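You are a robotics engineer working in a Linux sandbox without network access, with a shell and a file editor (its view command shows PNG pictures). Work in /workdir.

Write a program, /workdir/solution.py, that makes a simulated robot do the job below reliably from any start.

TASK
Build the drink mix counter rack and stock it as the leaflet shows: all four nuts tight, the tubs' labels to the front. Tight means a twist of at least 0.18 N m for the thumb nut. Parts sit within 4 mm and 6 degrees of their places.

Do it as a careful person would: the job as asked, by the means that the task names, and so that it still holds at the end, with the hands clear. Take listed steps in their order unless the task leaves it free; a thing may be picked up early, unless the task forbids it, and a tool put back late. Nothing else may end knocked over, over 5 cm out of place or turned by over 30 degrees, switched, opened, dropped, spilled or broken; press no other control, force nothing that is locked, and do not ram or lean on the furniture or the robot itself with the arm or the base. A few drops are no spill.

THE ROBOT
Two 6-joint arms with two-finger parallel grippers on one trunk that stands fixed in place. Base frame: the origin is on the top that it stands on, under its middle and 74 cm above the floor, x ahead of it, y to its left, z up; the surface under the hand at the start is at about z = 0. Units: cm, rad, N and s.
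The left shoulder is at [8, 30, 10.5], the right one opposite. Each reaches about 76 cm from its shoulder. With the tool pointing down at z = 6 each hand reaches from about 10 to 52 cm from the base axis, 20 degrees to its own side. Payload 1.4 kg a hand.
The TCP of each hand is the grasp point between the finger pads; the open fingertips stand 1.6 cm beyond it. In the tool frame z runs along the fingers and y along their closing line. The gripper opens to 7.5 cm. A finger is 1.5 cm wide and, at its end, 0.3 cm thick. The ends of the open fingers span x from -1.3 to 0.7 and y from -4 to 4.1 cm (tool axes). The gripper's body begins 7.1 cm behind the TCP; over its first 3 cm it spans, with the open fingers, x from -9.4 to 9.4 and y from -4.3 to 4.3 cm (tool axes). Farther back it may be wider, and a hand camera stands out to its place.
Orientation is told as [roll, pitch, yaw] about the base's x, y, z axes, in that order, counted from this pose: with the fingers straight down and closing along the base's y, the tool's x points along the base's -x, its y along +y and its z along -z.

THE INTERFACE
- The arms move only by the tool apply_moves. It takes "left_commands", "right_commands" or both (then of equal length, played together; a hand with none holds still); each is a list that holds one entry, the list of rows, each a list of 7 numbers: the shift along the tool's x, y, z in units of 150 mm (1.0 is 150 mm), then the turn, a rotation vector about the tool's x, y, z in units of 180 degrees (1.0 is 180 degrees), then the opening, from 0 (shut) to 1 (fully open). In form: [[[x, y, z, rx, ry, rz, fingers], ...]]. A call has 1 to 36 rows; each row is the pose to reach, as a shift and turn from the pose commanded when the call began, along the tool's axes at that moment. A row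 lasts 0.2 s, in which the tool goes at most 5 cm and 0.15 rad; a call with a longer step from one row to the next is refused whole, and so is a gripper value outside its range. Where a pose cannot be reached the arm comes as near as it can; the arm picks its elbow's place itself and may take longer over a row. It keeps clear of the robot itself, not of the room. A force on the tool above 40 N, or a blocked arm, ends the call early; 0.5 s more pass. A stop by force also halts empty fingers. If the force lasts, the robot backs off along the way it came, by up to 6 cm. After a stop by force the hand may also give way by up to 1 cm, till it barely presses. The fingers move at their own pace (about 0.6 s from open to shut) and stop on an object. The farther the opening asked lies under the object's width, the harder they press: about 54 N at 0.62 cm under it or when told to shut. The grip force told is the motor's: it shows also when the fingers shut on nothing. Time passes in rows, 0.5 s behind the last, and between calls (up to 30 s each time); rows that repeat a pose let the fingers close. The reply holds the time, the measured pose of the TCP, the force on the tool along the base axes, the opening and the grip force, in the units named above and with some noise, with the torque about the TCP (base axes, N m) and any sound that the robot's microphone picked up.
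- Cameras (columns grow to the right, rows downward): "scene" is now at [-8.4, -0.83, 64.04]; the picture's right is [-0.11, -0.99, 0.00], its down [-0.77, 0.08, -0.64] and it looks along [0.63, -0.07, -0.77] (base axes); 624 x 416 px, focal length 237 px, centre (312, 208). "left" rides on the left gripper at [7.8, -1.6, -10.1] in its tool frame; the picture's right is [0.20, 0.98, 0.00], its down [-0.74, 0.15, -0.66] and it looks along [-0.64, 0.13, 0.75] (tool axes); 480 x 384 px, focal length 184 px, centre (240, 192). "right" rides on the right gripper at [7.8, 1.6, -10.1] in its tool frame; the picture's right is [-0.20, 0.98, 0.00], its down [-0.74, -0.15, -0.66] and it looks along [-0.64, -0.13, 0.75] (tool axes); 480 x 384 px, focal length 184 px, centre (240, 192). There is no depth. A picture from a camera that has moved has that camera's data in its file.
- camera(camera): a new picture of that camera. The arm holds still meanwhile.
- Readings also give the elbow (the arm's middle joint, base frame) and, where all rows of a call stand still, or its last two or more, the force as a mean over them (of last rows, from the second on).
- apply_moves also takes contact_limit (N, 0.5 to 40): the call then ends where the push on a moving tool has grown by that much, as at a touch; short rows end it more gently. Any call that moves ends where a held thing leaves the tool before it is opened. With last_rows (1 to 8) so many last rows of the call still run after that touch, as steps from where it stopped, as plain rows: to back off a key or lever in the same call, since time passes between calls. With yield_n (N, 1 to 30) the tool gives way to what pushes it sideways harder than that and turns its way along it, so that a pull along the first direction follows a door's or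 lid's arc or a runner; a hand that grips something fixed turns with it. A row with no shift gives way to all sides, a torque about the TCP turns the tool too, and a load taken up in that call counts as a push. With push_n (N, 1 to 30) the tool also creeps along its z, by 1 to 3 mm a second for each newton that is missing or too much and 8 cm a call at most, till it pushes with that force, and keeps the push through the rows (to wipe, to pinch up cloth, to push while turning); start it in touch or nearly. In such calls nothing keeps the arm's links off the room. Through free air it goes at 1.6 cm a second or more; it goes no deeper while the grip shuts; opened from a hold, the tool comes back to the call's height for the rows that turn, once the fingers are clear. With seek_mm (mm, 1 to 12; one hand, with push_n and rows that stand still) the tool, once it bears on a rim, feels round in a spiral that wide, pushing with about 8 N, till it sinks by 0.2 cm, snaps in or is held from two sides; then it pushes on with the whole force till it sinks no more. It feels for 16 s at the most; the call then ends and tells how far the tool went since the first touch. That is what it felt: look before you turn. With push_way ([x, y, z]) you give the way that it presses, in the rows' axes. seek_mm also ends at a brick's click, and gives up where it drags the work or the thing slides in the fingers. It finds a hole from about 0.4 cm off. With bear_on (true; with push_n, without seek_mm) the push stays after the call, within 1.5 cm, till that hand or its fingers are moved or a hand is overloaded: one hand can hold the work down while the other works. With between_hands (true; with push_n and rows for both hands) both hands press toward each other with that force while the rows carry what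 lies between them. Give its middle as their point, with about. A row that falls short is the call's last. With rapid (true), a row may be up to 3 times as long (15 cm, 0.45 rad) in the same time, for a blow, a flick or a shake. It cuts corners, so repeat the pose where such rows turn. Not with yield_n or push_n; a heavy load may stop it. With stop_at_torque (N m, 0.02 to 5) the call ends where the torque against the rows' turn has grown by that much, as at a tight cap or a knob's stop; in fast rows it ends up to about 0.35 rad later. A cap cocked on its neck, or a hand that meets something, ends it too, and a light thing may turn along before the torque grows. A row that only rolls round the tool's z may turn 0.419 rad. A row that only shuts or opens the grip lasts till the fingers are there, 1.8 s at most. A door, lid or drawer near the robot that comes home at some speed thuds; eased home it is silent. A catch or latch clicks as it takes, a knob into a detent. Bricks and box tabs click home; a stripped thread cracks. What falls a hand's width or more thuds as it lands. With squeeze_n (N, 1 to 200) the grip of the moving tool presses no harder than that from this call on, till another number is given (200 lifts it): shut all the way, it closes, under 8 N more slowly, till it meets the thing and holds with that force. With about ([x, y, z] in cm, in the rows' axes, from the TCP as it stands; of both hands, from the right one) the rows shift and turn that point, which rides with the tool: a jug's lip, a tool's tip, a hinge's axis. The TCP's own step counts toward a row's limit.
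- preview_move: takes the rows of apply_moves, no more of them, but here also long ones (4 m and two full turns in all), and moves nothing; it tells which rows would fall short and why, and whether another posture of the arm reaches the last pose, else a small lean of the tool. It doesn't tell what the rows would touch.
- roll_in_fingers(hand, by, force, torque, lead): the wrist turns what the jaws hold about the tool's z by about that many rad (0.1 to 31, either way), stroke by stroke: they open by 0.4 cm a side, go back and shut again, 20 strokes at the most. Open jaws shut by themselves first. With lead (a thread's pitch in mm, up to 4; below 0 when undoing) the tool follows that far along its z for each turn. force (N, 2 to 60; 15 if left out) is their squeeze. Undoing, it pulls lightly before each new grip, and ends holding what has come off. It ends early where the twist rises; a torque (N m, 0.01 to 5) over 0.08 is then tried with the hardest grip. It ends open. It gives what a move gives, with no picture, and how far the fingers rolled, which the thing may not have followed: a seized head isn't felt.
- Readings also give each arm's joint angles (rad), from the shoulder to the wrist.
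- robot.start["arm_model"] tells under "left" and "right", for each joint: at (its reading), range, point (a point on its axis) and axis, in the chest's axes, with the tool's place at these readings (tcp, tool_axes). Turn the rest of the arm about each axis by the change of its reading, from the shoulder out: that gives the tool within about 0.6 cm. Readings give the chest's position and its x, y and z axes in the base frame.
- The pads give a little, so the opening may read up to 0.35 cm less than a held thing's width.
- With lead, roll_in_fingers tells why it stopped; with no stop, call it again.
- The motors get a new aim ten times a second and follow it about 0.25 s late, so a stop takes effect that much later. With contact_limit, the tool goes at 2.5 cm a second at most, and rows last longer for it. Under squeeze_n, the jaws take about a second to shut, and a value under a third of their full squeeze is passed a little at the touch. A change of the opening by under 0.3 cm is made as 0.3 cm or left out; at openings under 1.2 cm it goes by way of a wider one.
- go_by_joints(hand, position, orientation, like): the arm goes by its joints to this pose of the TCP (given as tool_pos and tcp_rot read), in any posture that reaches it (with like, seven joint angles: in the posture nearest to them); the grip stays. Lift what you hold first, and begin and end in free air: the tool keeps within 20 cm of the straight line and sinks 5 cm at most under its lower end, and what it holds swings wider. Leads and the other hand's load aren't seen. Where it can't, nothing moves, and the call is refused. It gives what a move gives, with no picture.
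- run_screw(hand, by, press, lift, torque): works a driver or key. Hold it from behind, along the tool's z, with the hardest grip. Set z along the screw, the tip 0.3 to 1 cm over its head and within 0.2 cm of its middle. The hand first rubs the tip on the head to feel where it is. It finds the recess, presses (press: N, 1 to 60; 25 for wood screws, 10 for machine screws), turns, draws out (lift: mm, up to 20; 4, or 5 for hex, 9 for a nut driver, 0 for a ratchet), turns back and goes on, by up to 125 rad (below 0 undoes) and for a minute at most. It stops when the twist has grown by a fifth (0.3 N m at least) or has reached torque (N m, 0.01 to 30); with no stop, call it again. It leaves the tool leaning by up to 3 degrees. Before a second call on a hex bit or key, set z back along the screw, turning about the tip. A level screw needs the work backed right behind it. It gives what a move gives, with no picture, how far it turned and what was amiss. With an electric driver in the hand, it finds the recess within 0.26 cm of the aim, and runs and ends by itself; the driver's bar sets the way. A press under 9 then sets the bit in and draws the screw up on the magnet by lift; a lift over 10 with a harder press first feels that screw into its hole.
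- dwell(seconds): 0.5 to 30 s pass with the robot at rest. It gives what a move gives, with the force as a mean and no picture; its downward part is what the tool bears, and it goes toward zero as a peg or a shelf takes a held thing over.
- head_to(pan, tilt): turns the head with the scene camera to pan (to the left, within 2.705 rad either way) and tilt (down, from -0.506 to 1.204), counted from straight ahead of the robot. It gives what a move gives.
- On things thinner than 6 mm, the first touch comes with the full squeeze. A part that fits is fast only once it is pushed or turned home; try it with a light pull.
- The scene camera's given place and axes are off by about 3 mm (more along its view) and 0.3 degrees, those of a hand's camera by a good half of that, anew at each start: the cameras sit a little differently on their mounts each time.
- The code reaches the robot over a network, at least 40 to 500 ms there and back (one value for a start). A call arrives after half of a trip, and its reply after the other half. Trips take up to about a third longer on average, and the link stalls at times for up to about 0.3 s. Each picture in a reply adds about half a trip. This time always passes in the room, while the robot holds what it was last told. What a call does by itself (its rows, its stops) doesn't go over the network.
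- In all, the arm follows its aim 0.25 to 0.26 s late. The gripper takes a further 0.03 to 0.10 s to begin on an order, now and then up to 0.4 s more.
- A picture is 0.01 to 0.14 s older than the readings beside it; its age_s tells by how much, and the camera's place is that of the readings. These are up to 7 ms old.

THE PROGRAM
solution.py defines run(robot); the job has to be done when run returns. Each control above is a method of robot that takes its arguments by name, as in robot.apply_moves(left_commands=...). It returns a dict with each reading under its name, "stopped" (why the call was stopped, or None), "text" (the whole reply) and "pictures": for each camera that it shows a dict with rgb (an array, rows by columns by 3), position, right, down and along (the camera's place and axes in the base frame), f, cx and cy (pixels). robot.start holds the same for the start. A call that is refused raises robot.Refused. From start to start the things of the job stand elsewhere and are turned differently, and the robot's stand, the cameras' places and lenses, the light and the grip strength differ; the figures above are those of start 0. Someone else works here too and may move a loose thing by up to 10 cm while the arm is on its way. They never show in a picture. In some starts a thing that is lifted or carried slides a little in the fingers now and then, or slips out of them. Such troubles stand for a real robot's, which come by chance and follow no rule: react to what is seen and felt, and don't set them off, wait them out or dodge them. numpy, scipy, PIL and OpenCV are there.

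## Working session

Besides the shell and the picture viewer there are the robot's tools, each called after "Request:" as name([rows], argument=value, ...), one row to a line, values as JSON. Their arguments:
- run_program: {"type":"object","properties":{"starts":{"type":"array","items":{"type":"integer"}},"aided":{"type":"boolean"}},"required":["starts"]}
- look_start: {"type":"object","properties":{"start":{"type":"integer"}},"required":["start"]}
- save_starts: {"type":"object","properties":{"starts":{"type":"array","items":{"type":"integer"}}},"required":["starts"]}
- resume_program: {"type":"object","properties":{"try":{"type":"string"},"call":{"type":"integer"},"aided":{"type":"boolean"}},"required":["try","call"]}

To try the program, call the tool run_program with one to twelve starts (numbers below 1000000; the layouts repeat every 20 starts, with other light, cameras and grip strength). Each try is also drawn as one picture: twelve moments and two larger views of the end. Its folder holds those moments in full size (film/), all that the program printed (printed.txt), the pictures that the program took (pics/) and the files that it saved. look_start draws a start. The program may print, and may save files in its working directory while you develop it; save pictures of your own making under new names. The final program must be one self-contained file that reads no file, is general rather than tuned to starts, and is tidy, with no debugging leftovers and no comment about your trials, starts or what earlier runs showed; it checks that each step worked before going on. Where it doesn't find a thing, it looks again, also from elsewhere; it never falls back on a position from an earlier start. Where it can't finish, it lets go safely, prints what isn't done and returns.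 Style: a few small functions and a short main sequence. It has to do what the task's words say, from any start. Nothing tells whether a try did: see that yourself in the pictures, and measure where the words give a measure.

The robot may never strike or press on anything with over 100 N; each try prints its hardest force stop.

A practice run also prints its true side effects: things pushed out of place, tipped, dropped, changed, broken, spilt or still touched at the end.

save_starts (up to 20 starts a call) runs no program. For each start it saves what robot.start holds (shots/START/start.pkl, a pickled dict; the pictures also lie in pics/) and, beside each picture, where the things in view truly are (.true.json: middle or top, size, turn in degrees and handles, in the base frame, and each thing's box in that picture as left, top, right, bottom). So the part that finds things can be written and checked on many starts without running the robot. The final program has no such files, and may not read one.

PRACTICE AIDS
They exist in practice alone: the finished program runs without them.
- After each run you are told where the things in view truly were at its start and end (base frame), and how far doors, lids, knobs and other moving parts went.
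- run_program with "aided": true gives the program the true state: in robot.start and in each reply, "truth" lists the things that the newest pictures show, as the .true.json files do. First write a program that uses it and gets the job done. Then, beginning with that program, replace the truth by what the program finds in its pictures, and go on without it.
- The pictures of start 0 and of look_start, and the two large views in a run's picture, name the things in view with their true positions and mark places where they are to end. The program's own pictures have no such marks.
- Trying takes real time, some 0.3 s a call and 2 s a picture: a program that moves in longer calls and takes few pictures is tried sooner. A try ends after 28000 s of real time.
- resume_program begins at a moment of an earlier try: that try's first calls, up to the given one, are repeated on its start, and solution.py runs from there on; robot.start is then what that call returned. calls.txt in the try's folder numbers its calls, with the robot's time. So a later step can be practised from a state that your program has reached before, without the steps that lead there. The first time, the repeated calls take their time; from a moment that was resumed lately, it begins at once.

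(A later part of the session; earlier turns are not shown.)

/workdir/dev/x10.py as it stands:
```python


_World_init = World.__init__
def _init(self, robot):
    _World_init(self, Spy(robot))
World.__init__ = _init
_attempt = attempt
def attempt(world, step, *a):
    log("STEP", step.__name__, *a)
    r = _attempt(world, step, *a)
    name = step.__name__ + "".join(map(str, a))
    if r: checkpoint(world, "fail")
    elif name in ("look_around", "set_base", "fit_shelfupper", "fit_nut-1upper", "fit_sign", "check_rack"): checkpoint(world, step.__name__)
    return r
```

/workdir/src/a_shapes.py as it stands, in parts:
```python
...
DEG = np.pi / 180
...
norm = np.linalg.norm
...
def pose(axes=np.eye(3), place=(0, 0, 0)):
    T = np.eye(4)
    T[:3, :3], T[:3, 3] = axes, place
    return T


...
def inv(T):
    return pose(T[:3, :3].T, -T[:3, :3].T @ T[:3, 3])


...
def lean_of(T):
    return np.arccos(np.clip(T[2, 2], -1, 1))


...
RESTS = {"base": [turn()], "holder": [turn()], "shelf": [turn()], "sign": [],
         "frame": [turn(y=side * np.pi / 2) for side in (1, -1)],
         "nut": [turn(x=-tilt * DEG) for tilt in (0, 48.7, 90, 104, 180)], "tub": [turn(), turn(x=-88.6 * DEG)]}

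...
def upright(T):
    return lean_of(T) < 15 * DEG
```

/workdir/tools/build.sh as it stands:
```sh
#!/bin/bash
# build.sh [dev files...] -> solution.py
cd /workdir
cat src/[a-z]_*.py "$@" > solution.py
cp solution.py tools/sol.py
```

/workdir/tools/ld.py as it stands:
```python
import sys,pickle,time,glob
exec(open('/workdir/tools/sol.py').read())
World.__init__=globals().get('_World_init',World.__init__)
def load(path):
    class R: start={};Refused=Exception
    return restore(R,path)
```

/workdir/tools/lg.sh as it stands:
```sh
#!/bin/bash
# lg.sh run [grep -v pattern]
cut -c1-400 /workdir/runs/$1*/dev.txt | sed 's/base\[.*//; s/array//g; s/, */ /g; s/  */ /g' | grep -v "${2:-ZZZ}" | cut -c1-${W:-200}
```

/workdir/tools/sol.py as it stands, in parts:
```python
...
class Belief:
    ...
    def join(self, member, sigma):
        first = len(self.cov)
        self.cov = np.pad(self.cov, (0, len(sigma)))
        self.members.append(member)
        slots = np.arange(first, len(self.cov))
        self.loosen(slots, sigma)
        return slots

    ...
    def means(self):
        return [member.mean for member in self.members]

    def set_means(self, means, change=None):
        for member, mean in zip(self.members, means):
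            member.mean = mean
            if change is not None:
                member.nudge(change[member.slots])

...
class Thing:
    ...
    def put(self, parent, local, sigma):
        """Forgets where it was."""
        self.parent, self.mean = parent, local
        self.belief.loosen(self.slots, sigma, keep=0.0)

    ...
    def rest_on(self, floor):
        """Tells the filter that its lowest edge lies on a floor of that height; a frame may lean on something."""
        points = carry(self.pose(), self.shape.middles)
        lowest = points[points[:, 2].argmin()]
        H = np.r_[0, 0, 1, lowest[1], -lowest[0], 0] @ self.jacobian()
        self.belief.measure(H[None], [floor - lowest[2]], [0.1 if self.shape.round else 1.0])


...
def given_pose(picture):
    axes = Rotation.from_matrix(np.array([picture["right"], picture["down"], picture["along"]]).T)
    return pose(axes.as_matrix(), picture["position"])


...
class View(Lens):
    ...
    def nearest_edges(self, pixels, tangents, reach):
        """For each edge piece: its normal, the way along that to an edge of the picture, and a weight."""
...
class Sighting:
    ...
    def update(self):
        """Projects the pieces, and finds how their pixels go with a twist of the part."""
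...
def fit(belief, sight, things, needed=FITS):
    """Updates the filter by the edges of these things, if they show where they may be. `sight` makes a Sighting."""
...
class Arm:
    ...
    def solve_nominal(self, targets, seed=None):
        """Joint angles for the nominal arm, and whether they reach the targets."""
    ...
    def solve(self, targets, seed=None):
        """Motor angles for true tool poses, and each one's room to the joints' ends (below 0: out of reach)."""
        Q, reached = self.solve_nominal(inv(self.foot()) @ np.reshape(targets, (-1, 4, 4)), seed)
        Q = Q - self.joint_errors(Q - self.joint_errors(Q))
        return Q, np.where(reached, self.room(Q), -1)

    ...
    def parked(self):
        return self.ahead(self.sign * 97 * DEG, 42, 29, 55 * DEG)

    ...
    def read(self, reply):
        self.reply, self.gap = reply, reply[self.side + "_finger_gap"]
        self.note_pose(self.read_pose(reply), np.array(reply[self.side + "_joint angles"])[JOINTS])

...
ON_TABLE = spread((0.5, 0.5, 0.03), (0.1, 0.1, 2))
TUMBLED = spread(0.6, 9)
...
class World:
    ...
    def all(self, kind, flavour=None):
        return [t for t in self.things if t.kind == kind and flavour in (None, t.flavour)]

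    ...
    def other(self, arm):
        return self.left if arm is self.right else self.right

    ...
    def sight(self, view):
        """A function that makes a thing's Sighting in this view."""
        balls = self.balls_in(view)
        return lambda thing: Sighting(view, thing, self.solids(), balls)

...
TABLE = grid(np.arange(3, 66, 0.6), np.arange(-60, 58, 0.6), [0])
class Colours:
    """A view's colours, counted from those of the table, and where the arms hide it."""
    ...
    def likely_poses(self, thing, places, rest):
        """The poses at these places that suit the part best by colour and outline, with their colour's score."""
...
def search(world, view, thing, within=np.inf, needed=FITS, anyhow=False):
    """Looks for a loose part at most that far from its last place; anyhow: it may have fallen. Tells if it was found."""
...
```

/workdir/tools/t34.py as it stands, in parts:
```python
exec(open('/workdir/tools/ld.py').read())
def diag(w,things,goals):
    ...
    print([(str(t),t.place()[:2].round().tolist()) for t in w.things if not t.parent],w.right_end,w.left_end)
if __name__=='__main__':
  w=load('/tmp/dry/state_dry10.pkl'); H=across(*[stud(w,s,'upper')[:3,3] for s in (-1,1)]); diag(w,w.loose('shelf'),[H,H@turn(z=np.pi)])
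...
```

```bash
cd /workdir; for r in 107 109 111 114; do echo == $r; grep -h "STEP\|TROUBLE\|find_again" runs/039_start$r/dev.txt | cut -c1-130 | awk '{printf "%s | ", $0} END {print ""}' | sed 's/STEP //g; s/TROUBLE/!!/g; s/  */ /g' | fold -w 4000; done
```

```text
== 107
[0 0s] swing_aside | [4 17s] look_around | [38 123s] set_base | [68 174s] !! set_base the right arm was stopped on its way: stopped in row 12 (right hand): the held thing left the tool; the | [69 174s] find_again nut@[ 42.51 -35.6 8.82] | [129 275s] fit_frame 1 | [173 344s] fit_frame -1 | [213 397s] fit_shelf lower | [252 464s] fit_shelf upper | [261 489s] !! fit_shelf the right hand was stopped: out of reach | [297 538s] fit_nut 1 lower | [399 732s] fit_nut -1 lower | [490 955s] fit_nut 1 upper | [626 1217s] fit_nut -1 upper | [643 1252s] find_again nut@[ 41.94 -33.99 1.37] | [722 1330s] !! fit_nut a nut does not go in | [806 1415s] !! fit_nut a nut does not go in | [885 1499s] !! fit_nut a nut does not go in | [901 1537s] find_again nut@[ 38.19 -13.89 0. ] | [907 1557s] !! fit_nut a nut was not at its place | [920 1570s] !! fit_nut the right hand cannot reach there | [927 1579s] find_again nut@[ 38.14 -13.88 0.68] | [1025 1675s] !! fit_nut a nut does not go in | [1041 1709s] !! fit_nut a nut has been moved | [1111 1775s] !! fit_nut a nut does not go in | [1111 1775s] withdraw | [1115 1785s] !! withdraw the right arm was stopped on its way: stopped in row 15 (right hand): the held thing left the tool; | 
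== 109
[0 0s] swing_aside | [4 18s] look_around | [38 121s] set_base | [152 326s] fit_frame 1 | [187 380s] fit_frame -1 | [225 444s] fit_shelf lower | [238 476s] !! fit_shelf the right hand was stopped: stopped in row 4 (right hand): the held thing left the tool; the commande | [239 477s] find_again shelf@[ 30.66 -26.78 2.58] | [279 538s] fit_shelf upper | [291 566s] !! fit_shelf the right hand was stopped: stopped in row 4 (right hand): the held thing left the tool; the commande | [292 567s] find_again shelf@[ 30.2 -26.8 2.57] | [332 632s] fit_nut 1 lower | [338 654s] find_again nut@[ 42.22 -31.15 0.01] | [342 662s] !! fit_nut a nut was not at its place | [348 675s] !! fit_nut a nut has been moved | [362 710s] !! fit_nut the left arm was stopped on its way: stopped in row 5 (left hand): the held thing left the tool; the co | [363 711s] find_again nut@[35.81 30.6 7.51] | [459 936s] fit_nut -1 lower | [548 1138s] fit_nut 1 upper | [676 1403s] fit_nut -1 upper | [696 1455s] find_again nut@[26.01 31.56 1.45] | [717 1500s] find_again nut@[ 36.05 -12.51 1.47] | [851 1780s] fit_sign | [895 1842s] stock upper 0 | [925 1895s] stock upper 1 | [955 1946s] !! stock a lemon tub does not sit right | [981 1994s] stock upper -1 | [1008 2040s] stock lower 0 | [1038 2101s] stock lower 1 | [1082 2197s] !! stock a orange tub is not at its place | [1082 2197s] find_again orange tub@[15.13 -1.95 5.85] | [1119 2279s] stock lower -1 | [1150 2333s] !! stock a orange tub does not sit right | [1156 2359s] find_again orange tub@[13.43 6.99 5.39] | [1163 2387s] !! stock a orange tub was not at its place | [1190 2426s] check_rack | [1222 2487s] !! check_rack a lemon tub does not sit right | [1291 2642s] withdraw | 
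== 111
[0 0s] swing_aside | [4 17s] look_around | [39 116s] set_base | [124 262s] fit_frame 1 | [158 316s] fit_frame -1 | [193 368s] fit_shelf lower | [231 439s] fit_shelf upper | [277 513s] fit_nut 1 lower | [368 709s] fit_nut -1 lower | [454 914s] fit_nut 1 upper | [583 1158s] fit_nut -1 upper | [748 1426s] fit_sign | [795 1483s] stock upper 0 | [823 1532s] stock upper 1 | [851 1578s] stock upper -1 | [883 1628s] stock lower 0 | [912 1671s] stock lower 1 | [944 1722s] stock lower -1 | [969 1759s] check_rack | [1013 1874s] withdraw | 
== 114
[0 0s] swing_aside | [4 17s] look_around | [38 113s] set_base | [147 300s] fit_frame 1 | [182 355s] fit_frame -1 | [228 413s] fit_shelf lower | [266 480s] fit_shelf upper | [272 501s] !! fit_shelf a shelf has been moved | [275 504s] !! fit_shelf a shelf has been moved | [275 504s] !! fit_shelf neither hand can take a shelf to its place | [275 504s] !! fit_shelf neither hand can take a shelf to its place | [275 504s] !! fit_shelf neither hand can take a shelf to its place | [275 504s] !! fit_shelf neither hand can take a shelf to its place | [275 504s] !! fit_shelf neither hand can take a shelf to its place | [275 504s] !! fit_shelf neither hand can take a shelf to its place | [275 504s] withdraw | 
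```

```bash
cd /workdir; W=150 tools/lg.sh 039_start107 "CALL\|TEXT" | awk -F'[[ ]' '$2>=626 && $2<=722' | head -70
```

```text
[626 1217s] STEP fit_nut -1 upper
[626 1217s] set_nut -1 upper
[626 1217s] plan inf staging 9.93 ('right' ([ 42. -33.96 1.5 ]) 180)
[626 1217s] move_on_table nut@[ 47.67 -30.91 1.51] right
[626 1217s] close_in right nut@[ 47.67 -30.91 1.51]
[630 1236s] o145 right d0.07 0.17 fit 200/200 nut:60:0.93 nut[ 8.97 -15.51 -8.64] y45 t179.7/7 
[632 1237s] o146 right d0.03 0.09 fit 143/160 nut:60:0.92 nut[ 8.96 -15.52 -8.64] y45 t179.6/7 
[637 1242s] o147 right d0.02 0.07 fit 103/103 nut:39:0.87 nut[1.19 0.34 0.2 ] y-124 t177.6/179 
[637 1242s] carry_over right nut@[ 47.13 -30.86 3.75]
[639 1246s] o148 right d0.03 0.07 fit 122/122 nut:37:0.86 nut[1.63 0.25 0.11] y-124 t179.6/179 
[641 1249s] let_go right nut@[ 41.99 -33.96 1.57]
[643 1252s] find_again nut@[ 41.94 -33.99 1.37]
[643 1252s] search_near 16 True
[645 1254s] o149 right d0.03 0.08 fit 98/98 
[645 1254s] search nut@[ 41.94 -33.98 1.37] 16
[645 1254s] -> True
[645 1254s] search_near True 17
[647 1257s] o150 right d0.04 0.09 fit 151/151 
[647 1257s] search nut@[ 41.81 -33.75 -0.01]
[647 1257s] -> True
[647 1257s] plan 1.72 ('right' 20)
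[647 1257s] close_in right nut@[ 41.78 -33.63 -0. ]
[650 1261s] o151 right d0.03 0.06 fit 180/180 nut:53:0.85 nut[ 1.32 0.6 -0.06] y-95 t0.0/180 
[652 1262s] o152 right d0.05 0.10 fit 151/151 nut:53:0.70 nut[ 1.33 0.6 -0.07] y-95 t0.0/180 
[658 1269s] o153 right d0.04 0.08 fit 135/135 nut:31:0.65 nut[ 1.35 0.53 -0.03] y-97 t0.6/179 
[658 1269s] carry_over right nut@[ 41.85 -33.67 2.32] 0
[661 1281s] o154 right d0.02 0.09 fit 520/615 sign:95:0.45 nut:30:0.70 nut[ 1.18 -0.42 0. ] y-97 t0.6/178 
[661 1281s] enter right nut@[23.79 9.28 15.55]
[663 1283s] o155 right d0.03 0.06 fit 492/585 sign:93:0.44 nut:31:0.65 nut[ 1.13 -0.4 0.1 ] y-97 t0.5/179 
[666 1285s] hover [0.11 0. 0.34] [ 0.11 0. 0.34 0.03 -0.17 -0.11]
[668 1287s] o156 right d0.04 0.08 fit 474/567 sign:93:0.51 nut:31:0.68 nut[ 1.11 -0.48 0.02] y-97 t1.1/178 
[668 1287s] down [ 0.05 0.05 -0.1 ] [ 0.05 0.05 -0.1 0.97 -0.45 0.15]
[671 1289s] o157 right d0.05 0.10 fit 489/582 sign:93:0.48 nut:31:0.68 nut[ 1.1 -0.46 0.13] y-97 t0.2/179 
[674 1292s] hover [0.07 0.02 0.34] [ 0.07 0.02 0.34 0.17 -0.23 0. ]
[676 1293s] o158 right d0.02 0.05 fit 476/569 sign:93:0.44 nut:31:0.68 nut[ 1.11 -0.54 0.07] y-97 t0.8/178 
[676 1293s] down [-0.05 -0.01 -0.05] [-0.05 -0.01 -0.05 0.71 -0.28 0.12]
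[679 1295s] o159 right d0.04 0.07 fit 497/590 sign:93:0.47 nut:31:0.71 nut[ 1.09 -0.59 0.14] y-96 t0.4/179 
[682 1298s] hover [0.01 0.05 0.46] [0.01 0.05 0.46 0.12 0. 0.04]
[684 1300s] o160 right d0.02 0.09 fit 469/562 sign:93:0.48 nut:31:0.71 nut[ 1.09 -0.59 0.11] y-96 t1.1/178 
[684 1300s] down [ 0.03 0.14 -0.01] [ 0.03 0.14 -0.01 1.01 -0.43 -0.01]
[687 1302s] o161 right d0.03 0.07 fit 486/579 sign:93:0.46 nut:31:0.68 nut[ 1.08 -0.56 0.19] y-97 t0.0/179 
[690 1304s] hover [0.02 0.08 0.59] [ 0.02 0.08 0.59 0.29 -0.16 -0.09]
[692 1306s] o162 right d0.01 0.06 fit 468/561 sign:93:0.52 nut:31:0.71 nut[ 1.05 -0.64 0.15] y-97 t1.1/178 
[692 1306s] down [ 0.1 -0.01 0.03] [ 0.1 -0.01 0.03 0.96 -0.56 0.22]
[695 1308s] o163 right d0.06 0.10 fit 487/580 sign:93:0.46 nut:31:0.71 nut[ 1.07 -0.61 0.13] y-96 t0.2/179 
[696 1309s] hover [-0.07 0.02 0.35] [-0.07 0.02 0.35 0.18 0.07 0.2 ]
[698 1310s] o164 right d0.01 0.03 fit 471/564 sign:93:0.48 nut:31:0.71 nut[ 1.08 -0.69 0.17] y-97 t0.7/178 
[698 1310s] down [0.03 0.04 0.05] [ 0.03 0.04 0.05 0.51 -0.49 0.2 ]
[701 1313s] o165 right d0.01 0.07 fit 485/578 sign:93:0.46 nut:31:0.71 nut[ 1.05 -0.69 0.22] y-97 t0.7/179 
[704 1316s] hover [-0.05 -0.06 0.47] [-0.05 -0.06 0.47 0.17 -0.05 0.2 ]
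[706 1317s] o166 right d0.06 0.10 fit 470/563 sign:93:0.53 nut:31:0.71 nut[ 1.01 -0.62 0.18] y-96 t1.3/177 
[706 1317s] down [0.06 0.01 0.06] [ 0.06 0.01 0.06 0.98 -0.86 -0.15]
[709 1319s] o167 right d0.03 0.07 fit 480/573 sign:93:0.48 nut:31:0.71 nut[ 1.05 -0.74 0.26] y-97 t0.3/179 
[711 1321s] hover [-0.03 -0.02 0.3 ] [-0.03 -0.02 0.3 0.08 0.19 -0.11]
[713 1322s] o168 right d0.02 0.03 fit 469/562 sign:93:0.45 nut:31:0.71 nut[ 1.01 -0.74 0.19] y-96 t1.0/178 
[713 1322s] down [-0.04 -0.1 0.07] [-0.04 -0.1 0.07 0.94 -0.36 0.05]
[716 1324s] o169 right d0.04 0.08 fit 485/578 sign:93:0.49 nut:32:0.69 nut[ 1.08 -0.7 0.23] y-96 t0.4/179 
[719 1327s] hover [-0.11 -0.11 0.33] [-0.11 -0.11 0.33 -0.28 0.25 -0.03]
[721 1329s] o170 right d0.01 0.02 fit 464/557 sign:93:0.49 nut:31:0.68 nut[ 1.01 -0.74 0.22] y-97 t1.1/177 
[721 1329s] down [-0.04 0.1 0.1 ] [-0.04 0.1 0.1 0.98 -0.42 0.07]
[722 1330s] TROUBLE fit_nut a nut does not go in 
[722 1330s] recover
```

```bash
cd /workdir; cat tools/mont.py; ls runs/039_start107/pics | head -5; ls runs/039_start107/pics | wc -l; python3 - <<'EOF'
import cv2,numpy as np
d='/workdir/runs/039_start107/'
ims=[]
for n in (145,149,150,151,152,153):
    im=cv2.imread(d+f'o{n:03d}.jpg')
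    ims.append(cv2.resize(im,None,fx=.55,fy=.55,interpolation=cv2.INTER_AREA))
cv2.imwrite('/tmp/m.png',np.vstack([np.hstack(ims[:3]),np.hstack(ims[3:])]))
EOF
```

```text
import sys,cv2,numpy as np
# usage: mont.py out cols scale files...
out,cols,sc=sys.argv[1],int(sys.argv[2]),float(sys.argv[3])
ims=[]
for f in sys.argv[4:]:
    crop=None
    if ':' in f: f,c=f.split(':');crop=[int(v) for v in c.split(',')]
    im=cv2.imread(f)
    if crop: im=im[crop[1]:crop[3],crop[0]:crop[2]]
    im=cv2.resize(im,None,fx=sc,fy=sc,interpolation=cv2.INTER_CUBIC if sc>1 else cv2.INTER_AREA)
    cv2.putText(im,'/'.join(f.split('/')[-3::2])[-32:],(3,12),0,0.4,(0,255,255),1)
    ims.append(im)
h=max(i.shape[0] for i in ims);w=max(i.shape[1] for i in ims)
rows=(len(ims)+cols-1)//cols
M=np.zeros((rows*h,cols*w,3),np.uint8)
for k,i in enumerate(ims): M[k//cols*h:k//cols*h+i.shape[0],k%cols*w:k%cols*w+i.shape[1]]=i
cv2.imwrite(out,M)
000_left.json
000_left.png
000_right.json
000_right.png
000_scene.json
592
```

View /tmp/m.png

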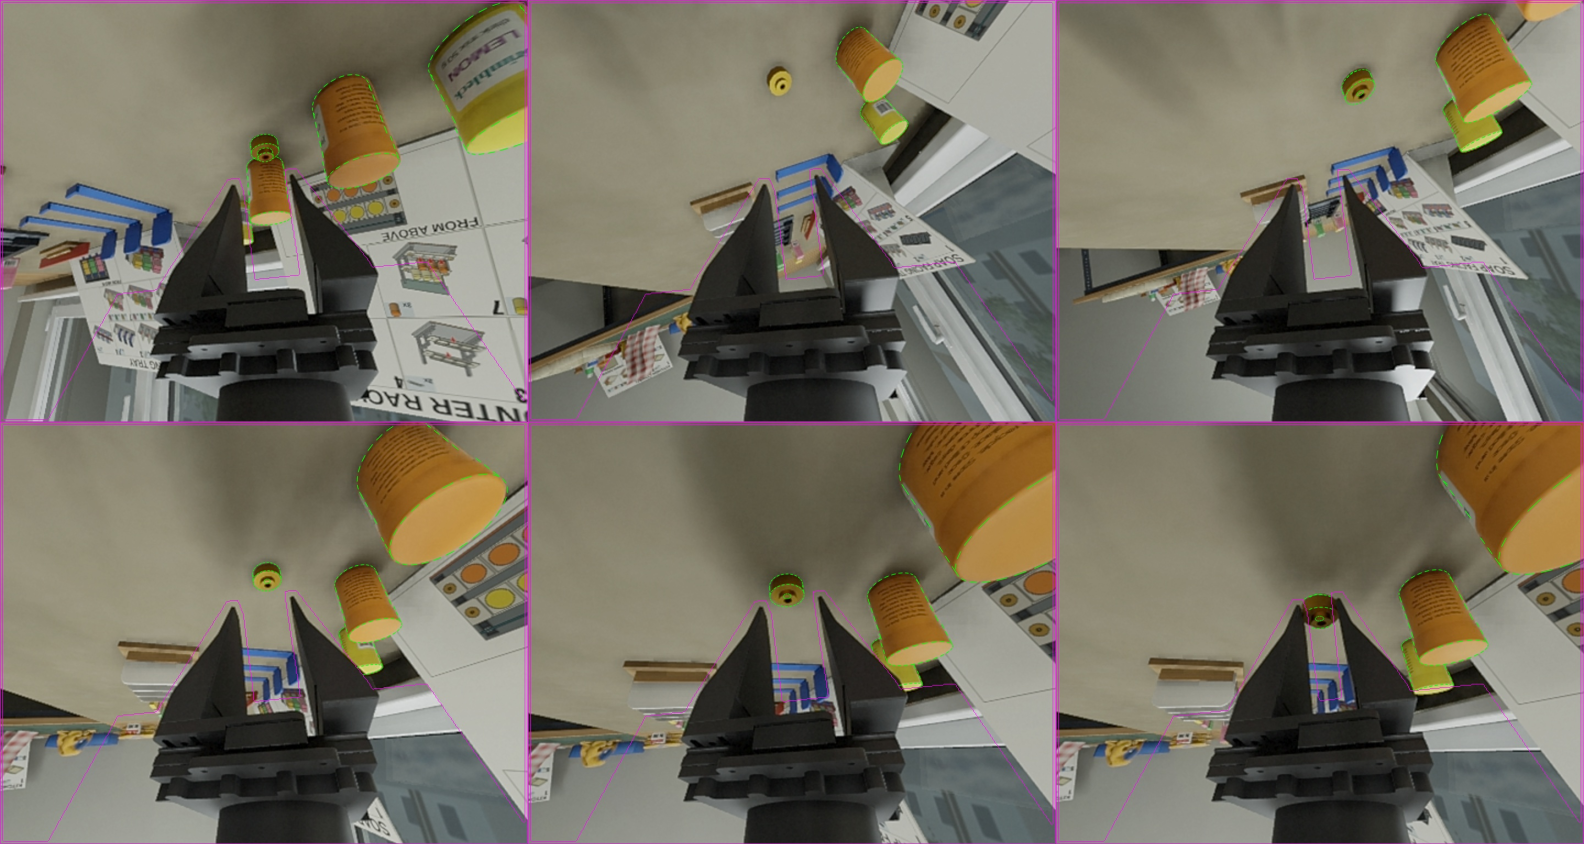

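```bash
cd /workdir; ls runs/039_start107/pics | sed -n '8,14p'; cat runs/039_start107/pics/*150_*.json 2>/dev/null | head -c 600; echo; grep -n "camera" runs/039_start107/calls.txt | sed -n '1,3p;150,153p'; for r in 107 109; do grep -h "nut:[0-9]*:[0-9.]* nut" runs/039_start$r/dev.txt | sed 's/base\[.*//' | awk '{print $3,$4,$8,$NF}' | awk '{split($4,a,"/"); if (a[2]>20 && a[2]!="None") printf "%s ", $0"|"}'; echo; done | cut -c1-2500
```

```text
008_scene.png
009_scene.json
009_scene.png
013_left.json
013_left.png
017_left.json
017_left.png

6:6 18.1 s camera
7:7 23.5 s camera
10:10 34.1 s camera
645:645 1254.1 s camera
647:647 1256.8 s camera
650:650 1260.9 s camera
652:652 1262.5 s camera
o147 right nut:39:0.87 t177.6/179| o148 right nut:37:0.86 t179.6/179| o151 right nut:53:0.85 t0.0/180| o152 right nut:53:0.70 t0.0/180| o153 right nut:31:0.65 t0.6/179| o154 right sign:95:0.45 t0.6/178| o155 right sign:93:0.44 t0.5/179| o156 right sign:93:0.51 t1.1/178| o157 right sign:93:0.48 t0.2/179| o158 right sign:93:0.44 t0.8/178| o159 right sign:93:0.47 t0.4/179| o160 right sign:93:0.48 t1.1/178| o161 right sign:93:0.46 t0.0/179| o162 right sign:93:0.52 t1.1/178| o163 right sign:93:0.46 t0.2/179| o164 right sign:93:0.48 t0.7/178| o165 right sign:93:0.46 t0.7/179| o166 right sign:93:0.53 t1.3/177| o167 right sign:93:0.48 t0.3/179| o168 right sign:93:0.45 t1.0/178| o169 right sign:93:0.49 t0.4/179| o170 right sign:93:0.49 t1.1/177| o171 right sign:93:0.42 t1.3/177| o172 right nut:31:0.65 t0.2/179| o173 right nut:52:0.65 t0.0/180| o174 right nut:55:0.95 t0.0/180| o175 right nut:57:0.56 t0.0/180| o176 right nut:33:0.24 t0.5/180| o177 right nut:32:0.69 t2.6/180| o178 right nut:32:0.56 t0.8/178| o179 right nut:32:0.56 t1.0/177| o180 right nut:32:0.56 t0.4/177| o181 right nut:32:0.56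 t0.8/177| o182 right nut:33:0.58 t0.1/176| o183 right nut:32:0.59 t0.5/177| o184 right nut:32:0.59 t0.2/176| o185 right nut:32:0.62 t0.7/176| o186 right nut:32:0.56 t0.2/176| o187 right nut:32:0.59 t1.1/176| o188 right nut:32:0.56 t0.6/176| o189 right nut:32:0.56 t1.1/176| o190 right nut:32:0.56 t0.6/176| o191 right nut:31:0.65 t1.0/176| o192 right nut:32:0.59 t0.5/176| o193 right nut:32:0.66 t1.6/176| o194 right nut:32:0.59 t1.2/176| o195 right nut:29:0.69 t4.2/176| o196 right nut:53:0.75 t0.0/172| o197 right nut:53:0.87 t0.0/172| o198 right nut:52:0.90 t0.0/172| o199 right nut:31:0.74 t0.7/180| o200 right sign:92:0.48 t0.2/179| o201 right sign:92:0.42 t0.4/179| o202 right sign:92:0.46 t1.2/179| o203 right sign:92:0.35 t0.3/179| o204 right sign:92:0.48 t1.1/180| o205 right sign:92:0.41 t0.3/179| o206 right sign:92:0.45 t1.3/179| o207 right sign:92:0.40 t0.3/179| o208 right sign:91:0.48 t1.0/180| o209 right sign:92:0.45 t0.1/179| o210 right sign:92:0.49 t1.1/180| o211 right sign:92:0.53 t0.1/179| o212 right sign:92:0.54 t1.0/180| o213 right sign:92:0.48 t0.7/178| o214 right sign:92:0.52 t1.0/180| o215 right sign:92:0.39 t0.3/179| o216 right sign:92:0.43 t1.2/179| o217 right sign:92:0.41 t0.7/179| o218 right nut:33:0.73 t0.8/179| o219 right nut:53:0.89 t0.0/180| o220 left nut:56:0.32 t0.0/180| o223 right nut:44:0.80 t39.3/180| o224 right nut:51:0.63 t39.9/180| o225 right nut:33
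o107 right nut:53:0.38 t0.0/42| o145 right frame:72:0.38 t42.0/42| o146 right base:104:0.42 t42.0/42| o147 right base:108:0.49 t42.1/42| o159 left nut:64:0.86 t178.2/180| o160 left nut:53:0.79 t178.4/180| o161 left holder:103:0.11 t179.3/179| o162 left nut:38:0.76 t179.0/179| o165 left nut:54:0.81 t179.8/180| o166 left nut:52:0.92 t179.4/180| o167 left nut:33:0.97 t179.4/179| o168 left tub:50:0.70 t104.3/105| o171 right nut:52:0.73 t91.7/90| o172 right nut:52:0.96 t91.4/90| o173 right nut:29:0.90 t90.9/90| 
```

```bash
cd /workdir; W=140 tools/lg.sh 039_start109 "CALL\|TEXT\|-> \|search \|carry_over\|let_go" | awk -F'[[ ]' '$2>=925 && $2<=957 || $2>=1060 && $2<=1100 || $2>=1140 && $2<=1165'
```

```text
[925 1895s] o214 left d0.03 0.09 fit 877/877 tub:43:0.77 tub[-0.6 0.25 0.09] y1 t0.5/0 
[925 1895s] end [ 0.24 -0.05 -0. 0.15 -0.46 -0.13] True 0
[925 1895s] STEP stock upper 1
[925 1895s] plan 2.18 ('left' 50)
[925 1895s] close_in left lemon tub@[48.31 -3.18 -0.03]
[929 1907s] o215 left d0.08 0.14 fit 253/265 tub:52:0.56 tub[-0.56 0.4 -0.01] y-1 t0.1/0 
[931 1910s] o216 left d0.02 0.03 fit 194/194 tub:50:0.68 tub[-0.59 0.43 -0.01] y2 t0.1/0 
[940 1922s] o217 left d0.05 0.07 fit 156/156 tub:34:0.85 tub[-0.68 0.48 -0.04] y4 t1.8/1 
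[943 1933s] o218 left d0.01 0.03 fit 200/200 tub:18:0.94 tub[-0.62 0.54 -0.04] y3 t1.9/0 
[943 1933s] enter left lemon tub@[21.52 -3.08 15.06]
[945 1935s] o219 left d0.02 0.10 fit 229/229 tub:15:1.00 tub[-0.65 0.63 -0.01] y4 t0.1/2 
[946 1937s] hover [0.08 0.04 0.31] [-0.04 0.08 0.31 0.17 0.11 0.16]
[948 1938s] o220 left d0.03 0.10 fit 285/285 tub:12:1.00 tub[-0.7 0.62 -0.03] y3 t0.3/2 
[948 1938s] down [-0.12 -0.12 -0.82] [ 0.12 -0.12 -0.82 0.03 -0.27 -0.6 ]
[955 1946s] o221 left d0.01 0.03 fit 114/144 tub:31:0.84 tub[-0.69 0.41 0.09] y4 t0.4/0 
[955 1946s] end [ 0.43 -0.03 0. -0.18 -0.32 -0.26] True 0
[955 1946s] TROUBLE stock a lemon tub does not sit right 
[955 1946s] recover
[955 1946s] plan 0.53 ('right' 50)
[957 1959s] close_in right lemon tub@[21.5 -4.1 11.69]
[1060 2152s] o248 right d0.02 0.12 fit 736/736 tub:33:0.79 tub[-0.86 0.14 0.22] y1 t0.8/2 
[1060 2152s] down [ 0.06 0.13 -0.29] [-0.13 0.07 -0.29 0.18 0.8 0.05]
[1063 2155s] o249 right d0.02 0.07 fit 720/720 tub:32:0.75 tub[-1.06 -0.28 0.61] y1 t4.2/3 
[1066 2159s] hover [-0.02 -0.13 0.12] [ 0.13 -0.02 0.12 -0.19 -0.32 -0.03]
[1068 2161s] o250 right d0.01 0.05 fit 686/686 tub:32:0.78 tub[-1.16 -0.35 0.81] y1 t1.7/7 
[1068 2161s] down [ 0.03 0.05 -0.5 ] [-0.05 0.03 -0.5 1.35 1.04 -0.86]
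[1075 2170s] o251 right d0.01 0.07 fit 725/772 tub:47:0.30 tub[0.4 2.05 0.84] y-2 t4.5/0 
[1075 2170s] end [-1.79 1.07 0.75 2.46 3.79 -0.46] False 0
[1075 2170s] inspect orange tub@[15.13 -1.95 5.85]
[1077 2174s] o252 right d0.03 0.14 fit 801/900 tub:51:0.22 tub[0.4 2.05 0.84] y-2 t4.5/0 
[1082 2197s] o253 left d0.02 0.10 fit 335/464 nut:46:0.24 tub:37:0.19 tub[0.4 2.05 0.84] y-2 t4.5/0 
[1082 2197s] TROUBLE stock a orange tub is not at its place 
[1082 2197s] recover
[1082 2197s] find_again orange tub@[15.13 -1.95 5.85]
[1082 2197s] search_near 16 True
[1087 2221s] o254 right d0.04 0.18 fit 733/812 
[1087 2221s] search_near True 17
[1089 2226s] o255 right d0.02 0.11 fit 814/814 
[1089 2226s] plan 0.36 ('left' 10)
[1091 2236s] close_in left orange tub@[13.97 -4.05 5.1 ]
[1095 2250s] o256 left d0.04 0.13 fit 370/434 tub:40:0.65 tub[-0.64 0.16 0.1 ] y-3 t0.0/0 
[1097 2253s] o257 left d0.03 0.12 fit 238/274 tub:37:0.73 tub[-0.64 0.17 0.1 ] y-3 t0.0/0 
[1141 2318s] o268 left d0.04 0.13 fit 307/357 tub:35:0.83 tub[-0.81 0.08 0.01] y5 t0.4/1 
[1141 2318s] down [-0.15 -0.14 -0.9 ] [ 0.14 -0.16 -0.9 -0.4 0.13 -0.47]
[1148 2327s] o269 left d0.02 0.09 fit 330/440 tub:47:0.21 tub[-0.64 0.17 0.47] y4 t0.3/0 
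[1148 2327s] end [ 0.08 -0.06 0.36 -0.03 -0.29 -0.07] False 1
[1148 2327s] inspect orange tub@[13.86 6.85 5.47]
[1150 2333s] o270 left d0.02 0.15 fit 1148/1148 tub:45:0.76 tub[-1.07 0.31 0.39] y3 t0.5/0 
[1150 2333s] end [-0.06 -0.49 0.28 0.02 -0.48 -1.07] False 0
[1150 2333s] TROUBLE stock a orange tub does not sit right 
[1150 2333s] recover
[1150 2333s] plan 0.48 ('right' 20)
[1152 2347s] close_in right orange tub@[13.43 6.99 5.39]
[1156 2359s] o271 right d0.08 0.21 fit 330/391 tub:39:0.38 tub[-1.07 0.31 0.39] y3 t0.5/0 
[1156 2359s] find_again orange tub@[13.43 6.99 5.39]
[1156 2359s] search_near 16 True
[1161 2381s] o272 left d0.02 0.16 fit 996/996 
[1161 2381s] search_near True 17
[1163 2387s] o273 left d0.05 0.15 fit 612/651 
[1163 2387s] TROUBLE stock a orange tub was not at its place 
[1163 2387s] recover
[1163 2387s] look_at orange tub@[13.07 7.04 5.11]
[1165 2392s] o274 left d0.05 0.17 fit 1034/1034 tub:42:0.90 tub[-0.92 0.1 0.11] y-3 t0.0/0 
[1165 2392s] plan 0.8 ('left' 50)
[1165 2392s] close_in left orange tub@[13.58 6.8 5.11]
```

```bash
cd /workdir; cat > tools/tuberr.py <<'EOF'
import re,sys,glob,numpy as np
np.set_printoptions(precision=2,suppress=True,sign=' ',floatmode='fixed')
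kind=sys.argv[2] if len(sys.argv)>2 else 'tub'
for f in sorted(glob.glob(f'/workdir/runs/{sys.argv[1]}*/dev.txt')):
    out='';on=False
    for l in open(f):
        if 'STEP' in l or 'enter ' in l:
            if out: print(out)
            out=''; on='enter' in l and kind in l
            if on: out=l.split()[0]+' '+l.split()[3][0]
        m=re.search(kind+r'\[([^]]*)\] y(\S+) t(\S+).* base\[([^]]*)\]',l)
        if on and m:
            d=np.array(m[1].split(),float)-np.array(m[4].split(),float); out+=f' e{d}'.replace('0.','.').replace('  ',' ')
        m=re.search(r'(hover|down|end) +\[([^]]*)\]',l)
        if on and m and m[1]=='end': out+=' END'+str(np.array(m[2].split(),float)[[0,1,2,5]]).replace('0.','.').replace('  ',' ')
        if 'close_in' in l: on=False
    print(out)
EOF
python3 tools/tuberr.py 039_start111; python3 tools/tuberr.py 039_start109 | head -8;  W=140 tools/lg.sh 039_start111 "CALL\|TEXT\|-> \|search \|carry_over\|let_go" | awk -F'[[ ]' '$2>=969' | grep -v " o[0-9]* "
```

```text
[810 r e[ .15 .01 .10] e[ .14 .02 .03] e[ .08 .01 .07] END[-.21 .03 .01 -.08]
[837 r e[-.07 -.05 .18] e[-.07 -.04 .17] e[-.04 -.12 .09] END[-.23 .17 .04 .35]
[870 r e[ .11 .17 .08] e[ .01 .16 .09] e[ .09 .06 .06] END[-.11 .19 .00 -.42]
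[899 r e[-.03 -.04 .19] e[ .14 .08 .06] e[-.01 .00 .07] END[-.25 .10 -.01 -.12]
[930 r e[ .00 .11 .04] e[-.06 .04 .11] e[-.10 .00 .15] END[-.23 .07 .07 .03]
[958 r e[ .04 .22 -.07] e[ .01 .19 -.09] e[ .05 .05 -.03] END[ .04 .18 -.11 -.14]
[990 r e[ .02 .07 .06] e[ .00 .02 .09] e[ .00 .03 .10] END[-.28 .02 .05 -.25]

[912 l e[ .15 -.03 .05] e[ .11 -.01 .06] e[ .17 .03 .03] END[ .24 -.05 -.00 -.13]
[943 l e[ .12 .41 -.07] e[ .07 .40 -.09] e[ .08 .19 .03] END[ .43 -.03 .00 -.26]
[969 r e[ .17 .08 .04] e[ .09 .15 .04] e[ .07 .11 .04] END[-.21 .08 .02 -.21]
[996 r e[-.18 .06 .22] e[-.21 .04 .16] e[-.30 -.04 .16] END[-.07 -.05 .14 .13]
[1029 l e[-.06 -.18 -.19] e[-.04 -.24 -.22] e[ .02 -.07 -.06] END[-.05 .15 -.11 .10]
[1053 r e[-.08 -.09 .17] e[-.09 -.08 .16] e[-.29 -.50 .55] e[-.39 -.57 .75] e[ 1.17 1.83 .78] END[-1.79 1.07 .75 -.46] e[ 1.17 1.83 .78] e[ 1.17 1.83 .78]
[1106 l e[ .12 -.25 -.22] e[ .06 -.28 -.22] e[ .08 .04 .03] END[-.21 .02 -.02 -.03]
[1135 l e[-.05 -.12 .00] e[-.02 -.12 -.05] e[ .15 -.03 .41] END[ .08 -.06 .36 -.07] e[-.28 .11 .33] END[-.06 -.49 .28 -1.07]
[969 1759s] end [ 0.04 0.18 -0.11 0.06 0.7 -0.14] True 0
[969 1759s] STEP check_rack
[979 1804s] check sign True [ 0.12 0.16 -0.11 1.04 -0.03 0.06]
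[979 1804s] check lemon tub True [-0.24 -0.07 -0. 0.49 0.78 -2.07]
[979 1804s] check orange tub True [ 0.15 0.14 -0.07 0.22 0.6 -0.13]
[979 1804s] check lemon tub False [-0.33 0.19 0.03 0.18 0.54 0.34]
[979 1804s] check orange tub True [-0.28 0. -0.04 -0.18 0.74 -0.11]
[979 1804s] check lemon tub True [ 0.05 0. 0.04 0.33 0.84 -0.42]
[979 1804s] check orange tub True [-0.28 0.12 0.01 0.27 1.03 0.03]
[979 1804s] stock upper 0
[979 1804s] stock upper 1
[979 1804s] plan 0.5 ('right' 50)
[979 1804s] close_in right lemon tub@[22.37 -8.14 11.71]
[990 1819s] enter right lemon tub@[22.25 -8.44 15.72]
[995 1824s] hover [ 0.05 -0.05 0.08] [ 0.05 0.05 0.08 -0.38 -0.52 -0.4 ]
[997 1825s] down [ 0.01 0.04 -0.56] [-0.04 0.01 -0.56 -0.03 0.18 0.93]
[1003 1831s] end [-0.28 0.02 0.05 0.16 0.53 -0.25] True 0
[1003 1831s] stock upper -1
[1003 1831s] stock lower 0
[1003 1831s] stock lower 1
[1003 1831s] stock lower -1
[1013 1874s] check sign True [ 0.1 0.15 -0.12 0.51 -0.06 0.15]
[1013 1874s] check lemon tub True [-0.2 -0.06 0.01 0.55 0.81 -2.07]
[1013 1874s] check orange tub True [ 0.16 0.07 -0.03 0.24 0.39 -0.13]
[1013 1874s] check lemon tub True [-0.28 0.03 0.06 0.12 0.42 -0.25]
[1013 1874s] check orange tub True [-0.24 -0.02 -0.03 -0.01 0.53 -0.11]
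[1013 1874s] check lemon tub True [-0.06 0.06 0.03 0.47 0.89 -0.42]
[1013 1874s] check orange tub True [-0.21 0.13 -0.05 0.2 0.89 0.03]
[1013 1874s] CHECKPOINT check_rack
[1013 1874s] STEP withdraw
```

```bash
cd /workdir; for r in "111 815 823" "111 842 851" "111 936 944" "109 947 955"; do set -- $r; awk -F'[[ ]' -v a=$2 -v b=$3 '$2>=a && $2<=b' runs/039_start$1/moves.txt | sed 's/dq\[[^]]*\]//; s/ T\[[^]]*\]//; s/  */ /g; s/\[ /[/g' | cut -c1-130; echo; done
```

```text
[815 1524s] r n1 at[22.13 -2.95 19.12] tilt40.8 cmd-meas[-0.2 0.02 -0.45] F[0.7, 0.2, 0.5] gap4.17 
[816 1526s] r n4 at[22.03 -3.25 17.81] tilt40.4 cmd-meas[0.06 0.09 -0.08] F[-1.1, 1.3, 0.0] gap4.17 
[818 1527s] r n1 at[22.13 -3.35 17.75] tilt40.6 cmd-meas[0.02 0.3 -0.02] F[-0.2, -2.1, -2.9] gap4.17 
[819 1528s] r n1 at[22.15 -3.19 17.65] tilt40.2 cmd-meas[-0.11 0.19 0.07] F[-0.8, -1.4, -1.0] gap4.17 
[820 1529s] r n2 at[22.16 -2.89 17.34] tilt40.7 cmd-meas[-0.11 -0.25 -0.27] F[0.6, 1.3, 1.6] gap4.17 
[821 1530s] r n1 at[22.15 -2.89 17.35] tilt40.7 cmd-meas[-0.09 -0.25 -0.28] F[1.1, 1.1, 2.3] gap4.97 200 
[822 1532s] r n6 at[19.47 -3.4 20.83] tilt40.8 cmd-meas[-0.3 -0.15 0.3 ] F[0.6, -0.2, -1.2] gap4.97 

[842 1569s] r n1 at[22.32 -8.47 19.08] tilt49.1 cmd-meas[-0.09 0.04 -0.26] F[1.0, 0.8, 0.7] gap4.17 
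[843 1570s] r n4 at[22.13 -8.49 17.56] tilt48.6 cmd-meas[-0.11 0.21 0.03] F[-0.1, 0.9, 0.4] gap4.17 
[845 1572s] r n1 at[22.19 -8.41 17.23] tilt48.7 cmd-meas[0.14 0.01 -0.19] F[-1.1, 0.1, -0.1] gap4.17 
[846 1573s] r n1 at[22.27 -8.52 17.3 ] tilt48.4 cmd-meas[0.23 -0. 0.18] F[-0.9, 0.1, -0.9] gap4.17 
[847 1574s] r n1 at[22.23 -8.4 17.69] tilt49.3 cmd-meas[0.1 0.19 0.36] F[1.8, 0.1, -1.0] gap4.17 
[848 1574s] r n2 at[22.47 -8.16 17.22] tilt49.3 cmd-meas[-0.15 -0.24 -0.66] F[-0.7, -0.4, -0.7] gap4.17 
[849 1576s] r n1 at[22.49 -8.14 17.23] tilt49.3 cmd-meas[-0.16 -0.25 -0.67] F[-1.1, -0.4, 0.5] gap4.97 200 
[850 1578s] r n6 at[22.75 -7.98 22.07] tilt50.1 cmd-meas[-0.15 -0.18 -0.29] F[-1.2, -1.0, -1.1] gap4.97 

[936 1714s] r n3 at[14.56 -8.63 11.7 ] tilt40.9 cmd-meas[0.03 -0.01 -0.34] F[-0.7, 0.0, 1.0] gap4.16 
[938 1716s] r n1 at[14.74 -8.64 11.3 ] tilt40.5 cmd-meas[-0.1 0.03 -0.54] F[0.4, 0.3, 0.4] gap4.16 
[939 1717s] r n1 at[14.66 -8.72 11.23] tilt40.8 cmd-meas[-0.06 0.09 -0.11] F[0.7, 0.1, -0.5] gap4.16 
[940 1718s] r n1 at[14.68 -8.72 10.81] tilt39.6 cmd-meas[-0.1 0.05 0.23] F[0.1, 0.1, -0.2] gap4.16 
[941 1719s] r n1 at[14.65 -8.54 10.89] tilt41.4 cmd-meas[-0.04 -0.1 -0.26] F[1.3, 0.7, 1.9] gap4.16 
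[942 1720s] r n1 at[14.65 -8.53 10.97] tilt41.5 cmd-meas[-0.03 -0.1 -0.34] F[1.1, 0.1, -0.1] gap4.96 200 
[943 1722s] r n6 at[13.16 -10.95 14.63] tilt43.0 cmd-meas[0.01 -0.28 0.04] F[0.3, -0.2, 0.4] gap4.96 

[947 1938s] l n4 at[21.46 -3.75 18.24] tilt52.3 cmd-meas[-0.2 -0. 0.07] F[1.9, -2.8, 1.5] gap4.17 
[949 1940s] l n1 at[21.46 -3.72 18.07] tilt52.3 cmd-meas[0.16 0.1 -0. ] F[0.3, -2.2, 0.4] gap4.17 
[950 1941s] l n1 at[21.66 -3.79 17.86] tilt52.0 cmd-meas[0.16 0.12 -0.42] F[0.7, 0.8, 0.6] gap4.17 
[951 1942s] l n1 at[21.56 -3.75 17.81] tilt51.7 cmd-meas[-0.19 0.28 0.06] F[-0.1, -0.2, -0.2] gap4.17 
[952 1943s] l n1 at[21.45 -3.87 17.64] tilt52.5 cmd-meas[-0.04 0.19 -0.06] F[0.5, -1.6, 0.7] gap4.17 
[953 1944s] l n1 at[21.25 -3.86 17.64] tilt52.7 cmd-meas[0.16 0.18 -0.05] F[0.1, -1.6, 0.5] gap4.97 200 
[954 1946s] l n6 at[21.2 -3.88 22.61] tilt53.6 cmd-meas[0.17 -0.02 -0.54] F[-2.1, 1.5, -3.0] gap4.97 
```

```bash
cd /workdir; sed -i 's/(0, 48.7, 90, 104, 180)/(0, 41.5, 90, 104, 180)/' src/a_shapes.py; tools/build.sh dev/dev.py dev/x10.py
cat > tools/t40.py <<'EOF'
"""Nut rest classification on recorded close views of nuts on the table."""
exec(open('/workdir/tools/ld.py').read())
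import re,json
from PIL import Image
def picture(d,call,side):
    j=json.load(open(f'{d}/pics/{call:03d}_{side}.json')); j['rgb']=np.array(Image.open(f'{d}/pics/{call:03d}_{side}.png').convert('RGB')); return j
def cases(d):
    at=None
    for l in open(d+'/dev.txt'):
        m=re.search(r'(close_in \w+|find_again|search) nut@\[([^]]*)\]',l)
        if m: at=np.array(m[2].split(),float); left=2
        m=re.match(r'\[(\d+) \S+ +o(\d+) (\w+) .*nut:\d+:\S+ nut\[.*?t\S+/(\S+)',l)
        if m and at is not None and left and at[2]<1.6 and m[4]!='None':
            left-=1; yield int(m[1]),m[3],at,float(m[4])
if __name__=='__main__':
  for d,st in (('runs/039_start107','fail'),('runs/039_start109','fit_sign')):
    w=load(f'{d}/state_{st}.pkl'); nut=w.all('nut')[0]
    for t in w.all('nut'): t.missing=True
    for call,side,at,tilt in cases(d):
        if call<340 and call>60: continue
        arm=w.left if side=='left' else w.right; p=picture(d,call,side); arm.gap=3.75
        arm.q=arm.solve_nominal((given_pose(p)@inv(arm.mount))[None])[0][0]; w.other(arm).q=w.other(arm).solve(w.other(arm).parked())[0][0]
        view=arm.view(p); col=Colours(w,view); sight=w.sight(view); b=w.belief; means,cov=b.means(),b.cov.copy()
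        places=TABLE[norm(TABLE[:,:2]-at[:2],axis=1)<3]; out=[]
        for rest in RESTS['nut']:
            best=(0,0,0,0)
            for guess,score in col.likely_poses(nut,places,rest):
                nut.put(None,guess,ON_TABLE*[2,2,1,1,1,2.5] if upright(guess) else TUMBLED); nut.missing=False
                if not upright(guess): nut.rest_on(0)
                s=fit(b,sight,[nut]).get(nut)
                if s and s.fits:
                    s.update(); n,way,wt=view.nearest_edges(s.pixels,s.tangents,1.5); L=norm(s.tangents,axis=1)*2
                    ev=((wt*np.exp(-(way/.5)**2)-0.25)*L).sum()*norm(s.points,axis=1).mean()/view.focal
                    best=max(best,(ev,s.quality,score,lean_of(nut.pose())/DEG))
                b.set_means(means); b.cov=cov.copy(); nut.missing=True
            out.append(best)
        print(call,side[0],f'true {tilt:3.0f}',' | '.join(f'{e:4.1f} {q:.2f} {s:.1f} {t:3.0f}' for e,q,s,t in out),'<<' if abs(max(out)[3]-tilt)>20 else '')
EOF
python3 tools/t40.py 2>&1 | tail -50
```

```text
41 r true   0  0.0 0.00 0.0   0 |  0.0 0.00 0.0   0 |  0.0 0.00 0.0   0 |  0.0 0.00 0.0   0 |  0.0 0.00 0.0   0 
Traceback (most recent call last):
  File "/workdir/tools/t40.py", line 21, in <module>
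    arm=w.left if side=='left' else w.right; p=picture(d,call,side); arm.gap=3.75
                                               ~~~~~~~^^^^^^^^^^^^^
  File "/workdir/tools/t40.py", line 6, in picture
    j=json.load(open(f'{d}/pics/{call:03d}_{side}.json')); j['rgb']=np.array(Image.open(f'{d}/pics/{call:03d}_{side}.png').convert('RGB')); return j
                ~~~~^^^^^^^^^^^^^^^^^^^^^^^^^^^^^^^^^^^^
FileNotFoundError: [Errno 2] No such file or directory: 'runs/039_start107/pics/043_right.json'
```

```bash
cd /workdir; ls runs/039_start107/pics | grep png | sed -n '18,30p' | tr '\n' ' '; grep "o1[89] \|o2[0-2] " runs/039_start107/dev.txt | cut -c1-60; ls runs/039_start107/pics | grep png | tail -3; grep -c camera runs/039_start107/calls.txt
```

```text
053_right.png 056_right.png 060_right.png 062_right.png 066_right.png 069_right.png 074_right.png 078_right.png 080_right.png 088_right.png 094_right.png 097_right.png 1003_right.png [47 138s]   o18 right d0.12,0.17 fit 592/592 nut:29:0.62 nut
[49 145s]   o19 right d0.09,0.20 fit 355/355 nut:30:0.97 nut
[54 151s]   o20 right d0.04,0.08 fit 452/452 nut:52:1.00 nut
[57 158s]   o21 right d0.05,0.12 fit 351/351 nut:53:1.00 nut
[59 159s]   o22 right d0.02,0.06 fit 285/285 nut:52:0.98 nut
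994_right.png
997_right.png
999_right.png
293
```

```bash
cd /workdir; sed -i 's/{call:03d}/{call-1:03d}/g; s/for t in w.all(.nut.): t.missing=True/for t in w.things: t.missing=True/' tools/t40.py; python3 tools/t40.py 2>&1 | tail -50
```

```text
Traceback (most recent call last):
  File "/workdir/tools/t40.py", line 21, in <module>
    arm=w.left if side=='left' else w.right; p=picture(d,call,side); arm.gap=3.75
                                               ~~~~~~~^^^^^^^^^^^^^
  File "/workdir/tools/t40.py", line 6, in picture
    j=json.load(open(f'{d}/pics/{call-1:03d}_{side}.json')); j['rgb']=np.array(Image.open(f'{d}/pics/{call-1:03d}_{side}.png').convert('RGB')); return j
                ~~~~^^^^^^^^^^^^^^^^^^^^^^^^^^^^^^^^^^^^^^
FileNotFoundError: [Errno 2] No such file or directory: 'runs/039_start107/pics/040_right.json'
```

```bash
cd /workdir; ls runs/039_start107/pics | grep png | sed -n '1,18p' | tr '\n' ' '; grep camera runs/039_start107/calls.txt | head -18 | cut -d' ' -f1 | tr '\n' ' '; ls runs/039_start107/pics | grep "^64.*png\|^65.*png"; grep "^\[4[0-4] " runs/039_start107/dev.txt | cut -c1-80
```

```text
000_left.png 000_right.png 000_scene.png 008_scene.png 009_scene.png 013_left.png 017_left.png 019_left.png 022_left.png 025_left.png 028_left.png 031_left.png 038_right.png 041_right.png 044_right.png 047_right.png 050_right.png 053_right.png 6 7 10 12 14 16 18 20 22 26 28 30 32 34 36 38 41 43 650_right.png
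[41 132s]   o16 right d0.08,0.28 fit 877/877 nut:52:0.96 nut[ 1.15  0.2  -0.03] 
[43 133s]   o17 right d0.04,0.10 fit 705/705 nut:53:0.91 nut[ 1.15  0.2  -0.03] 
```

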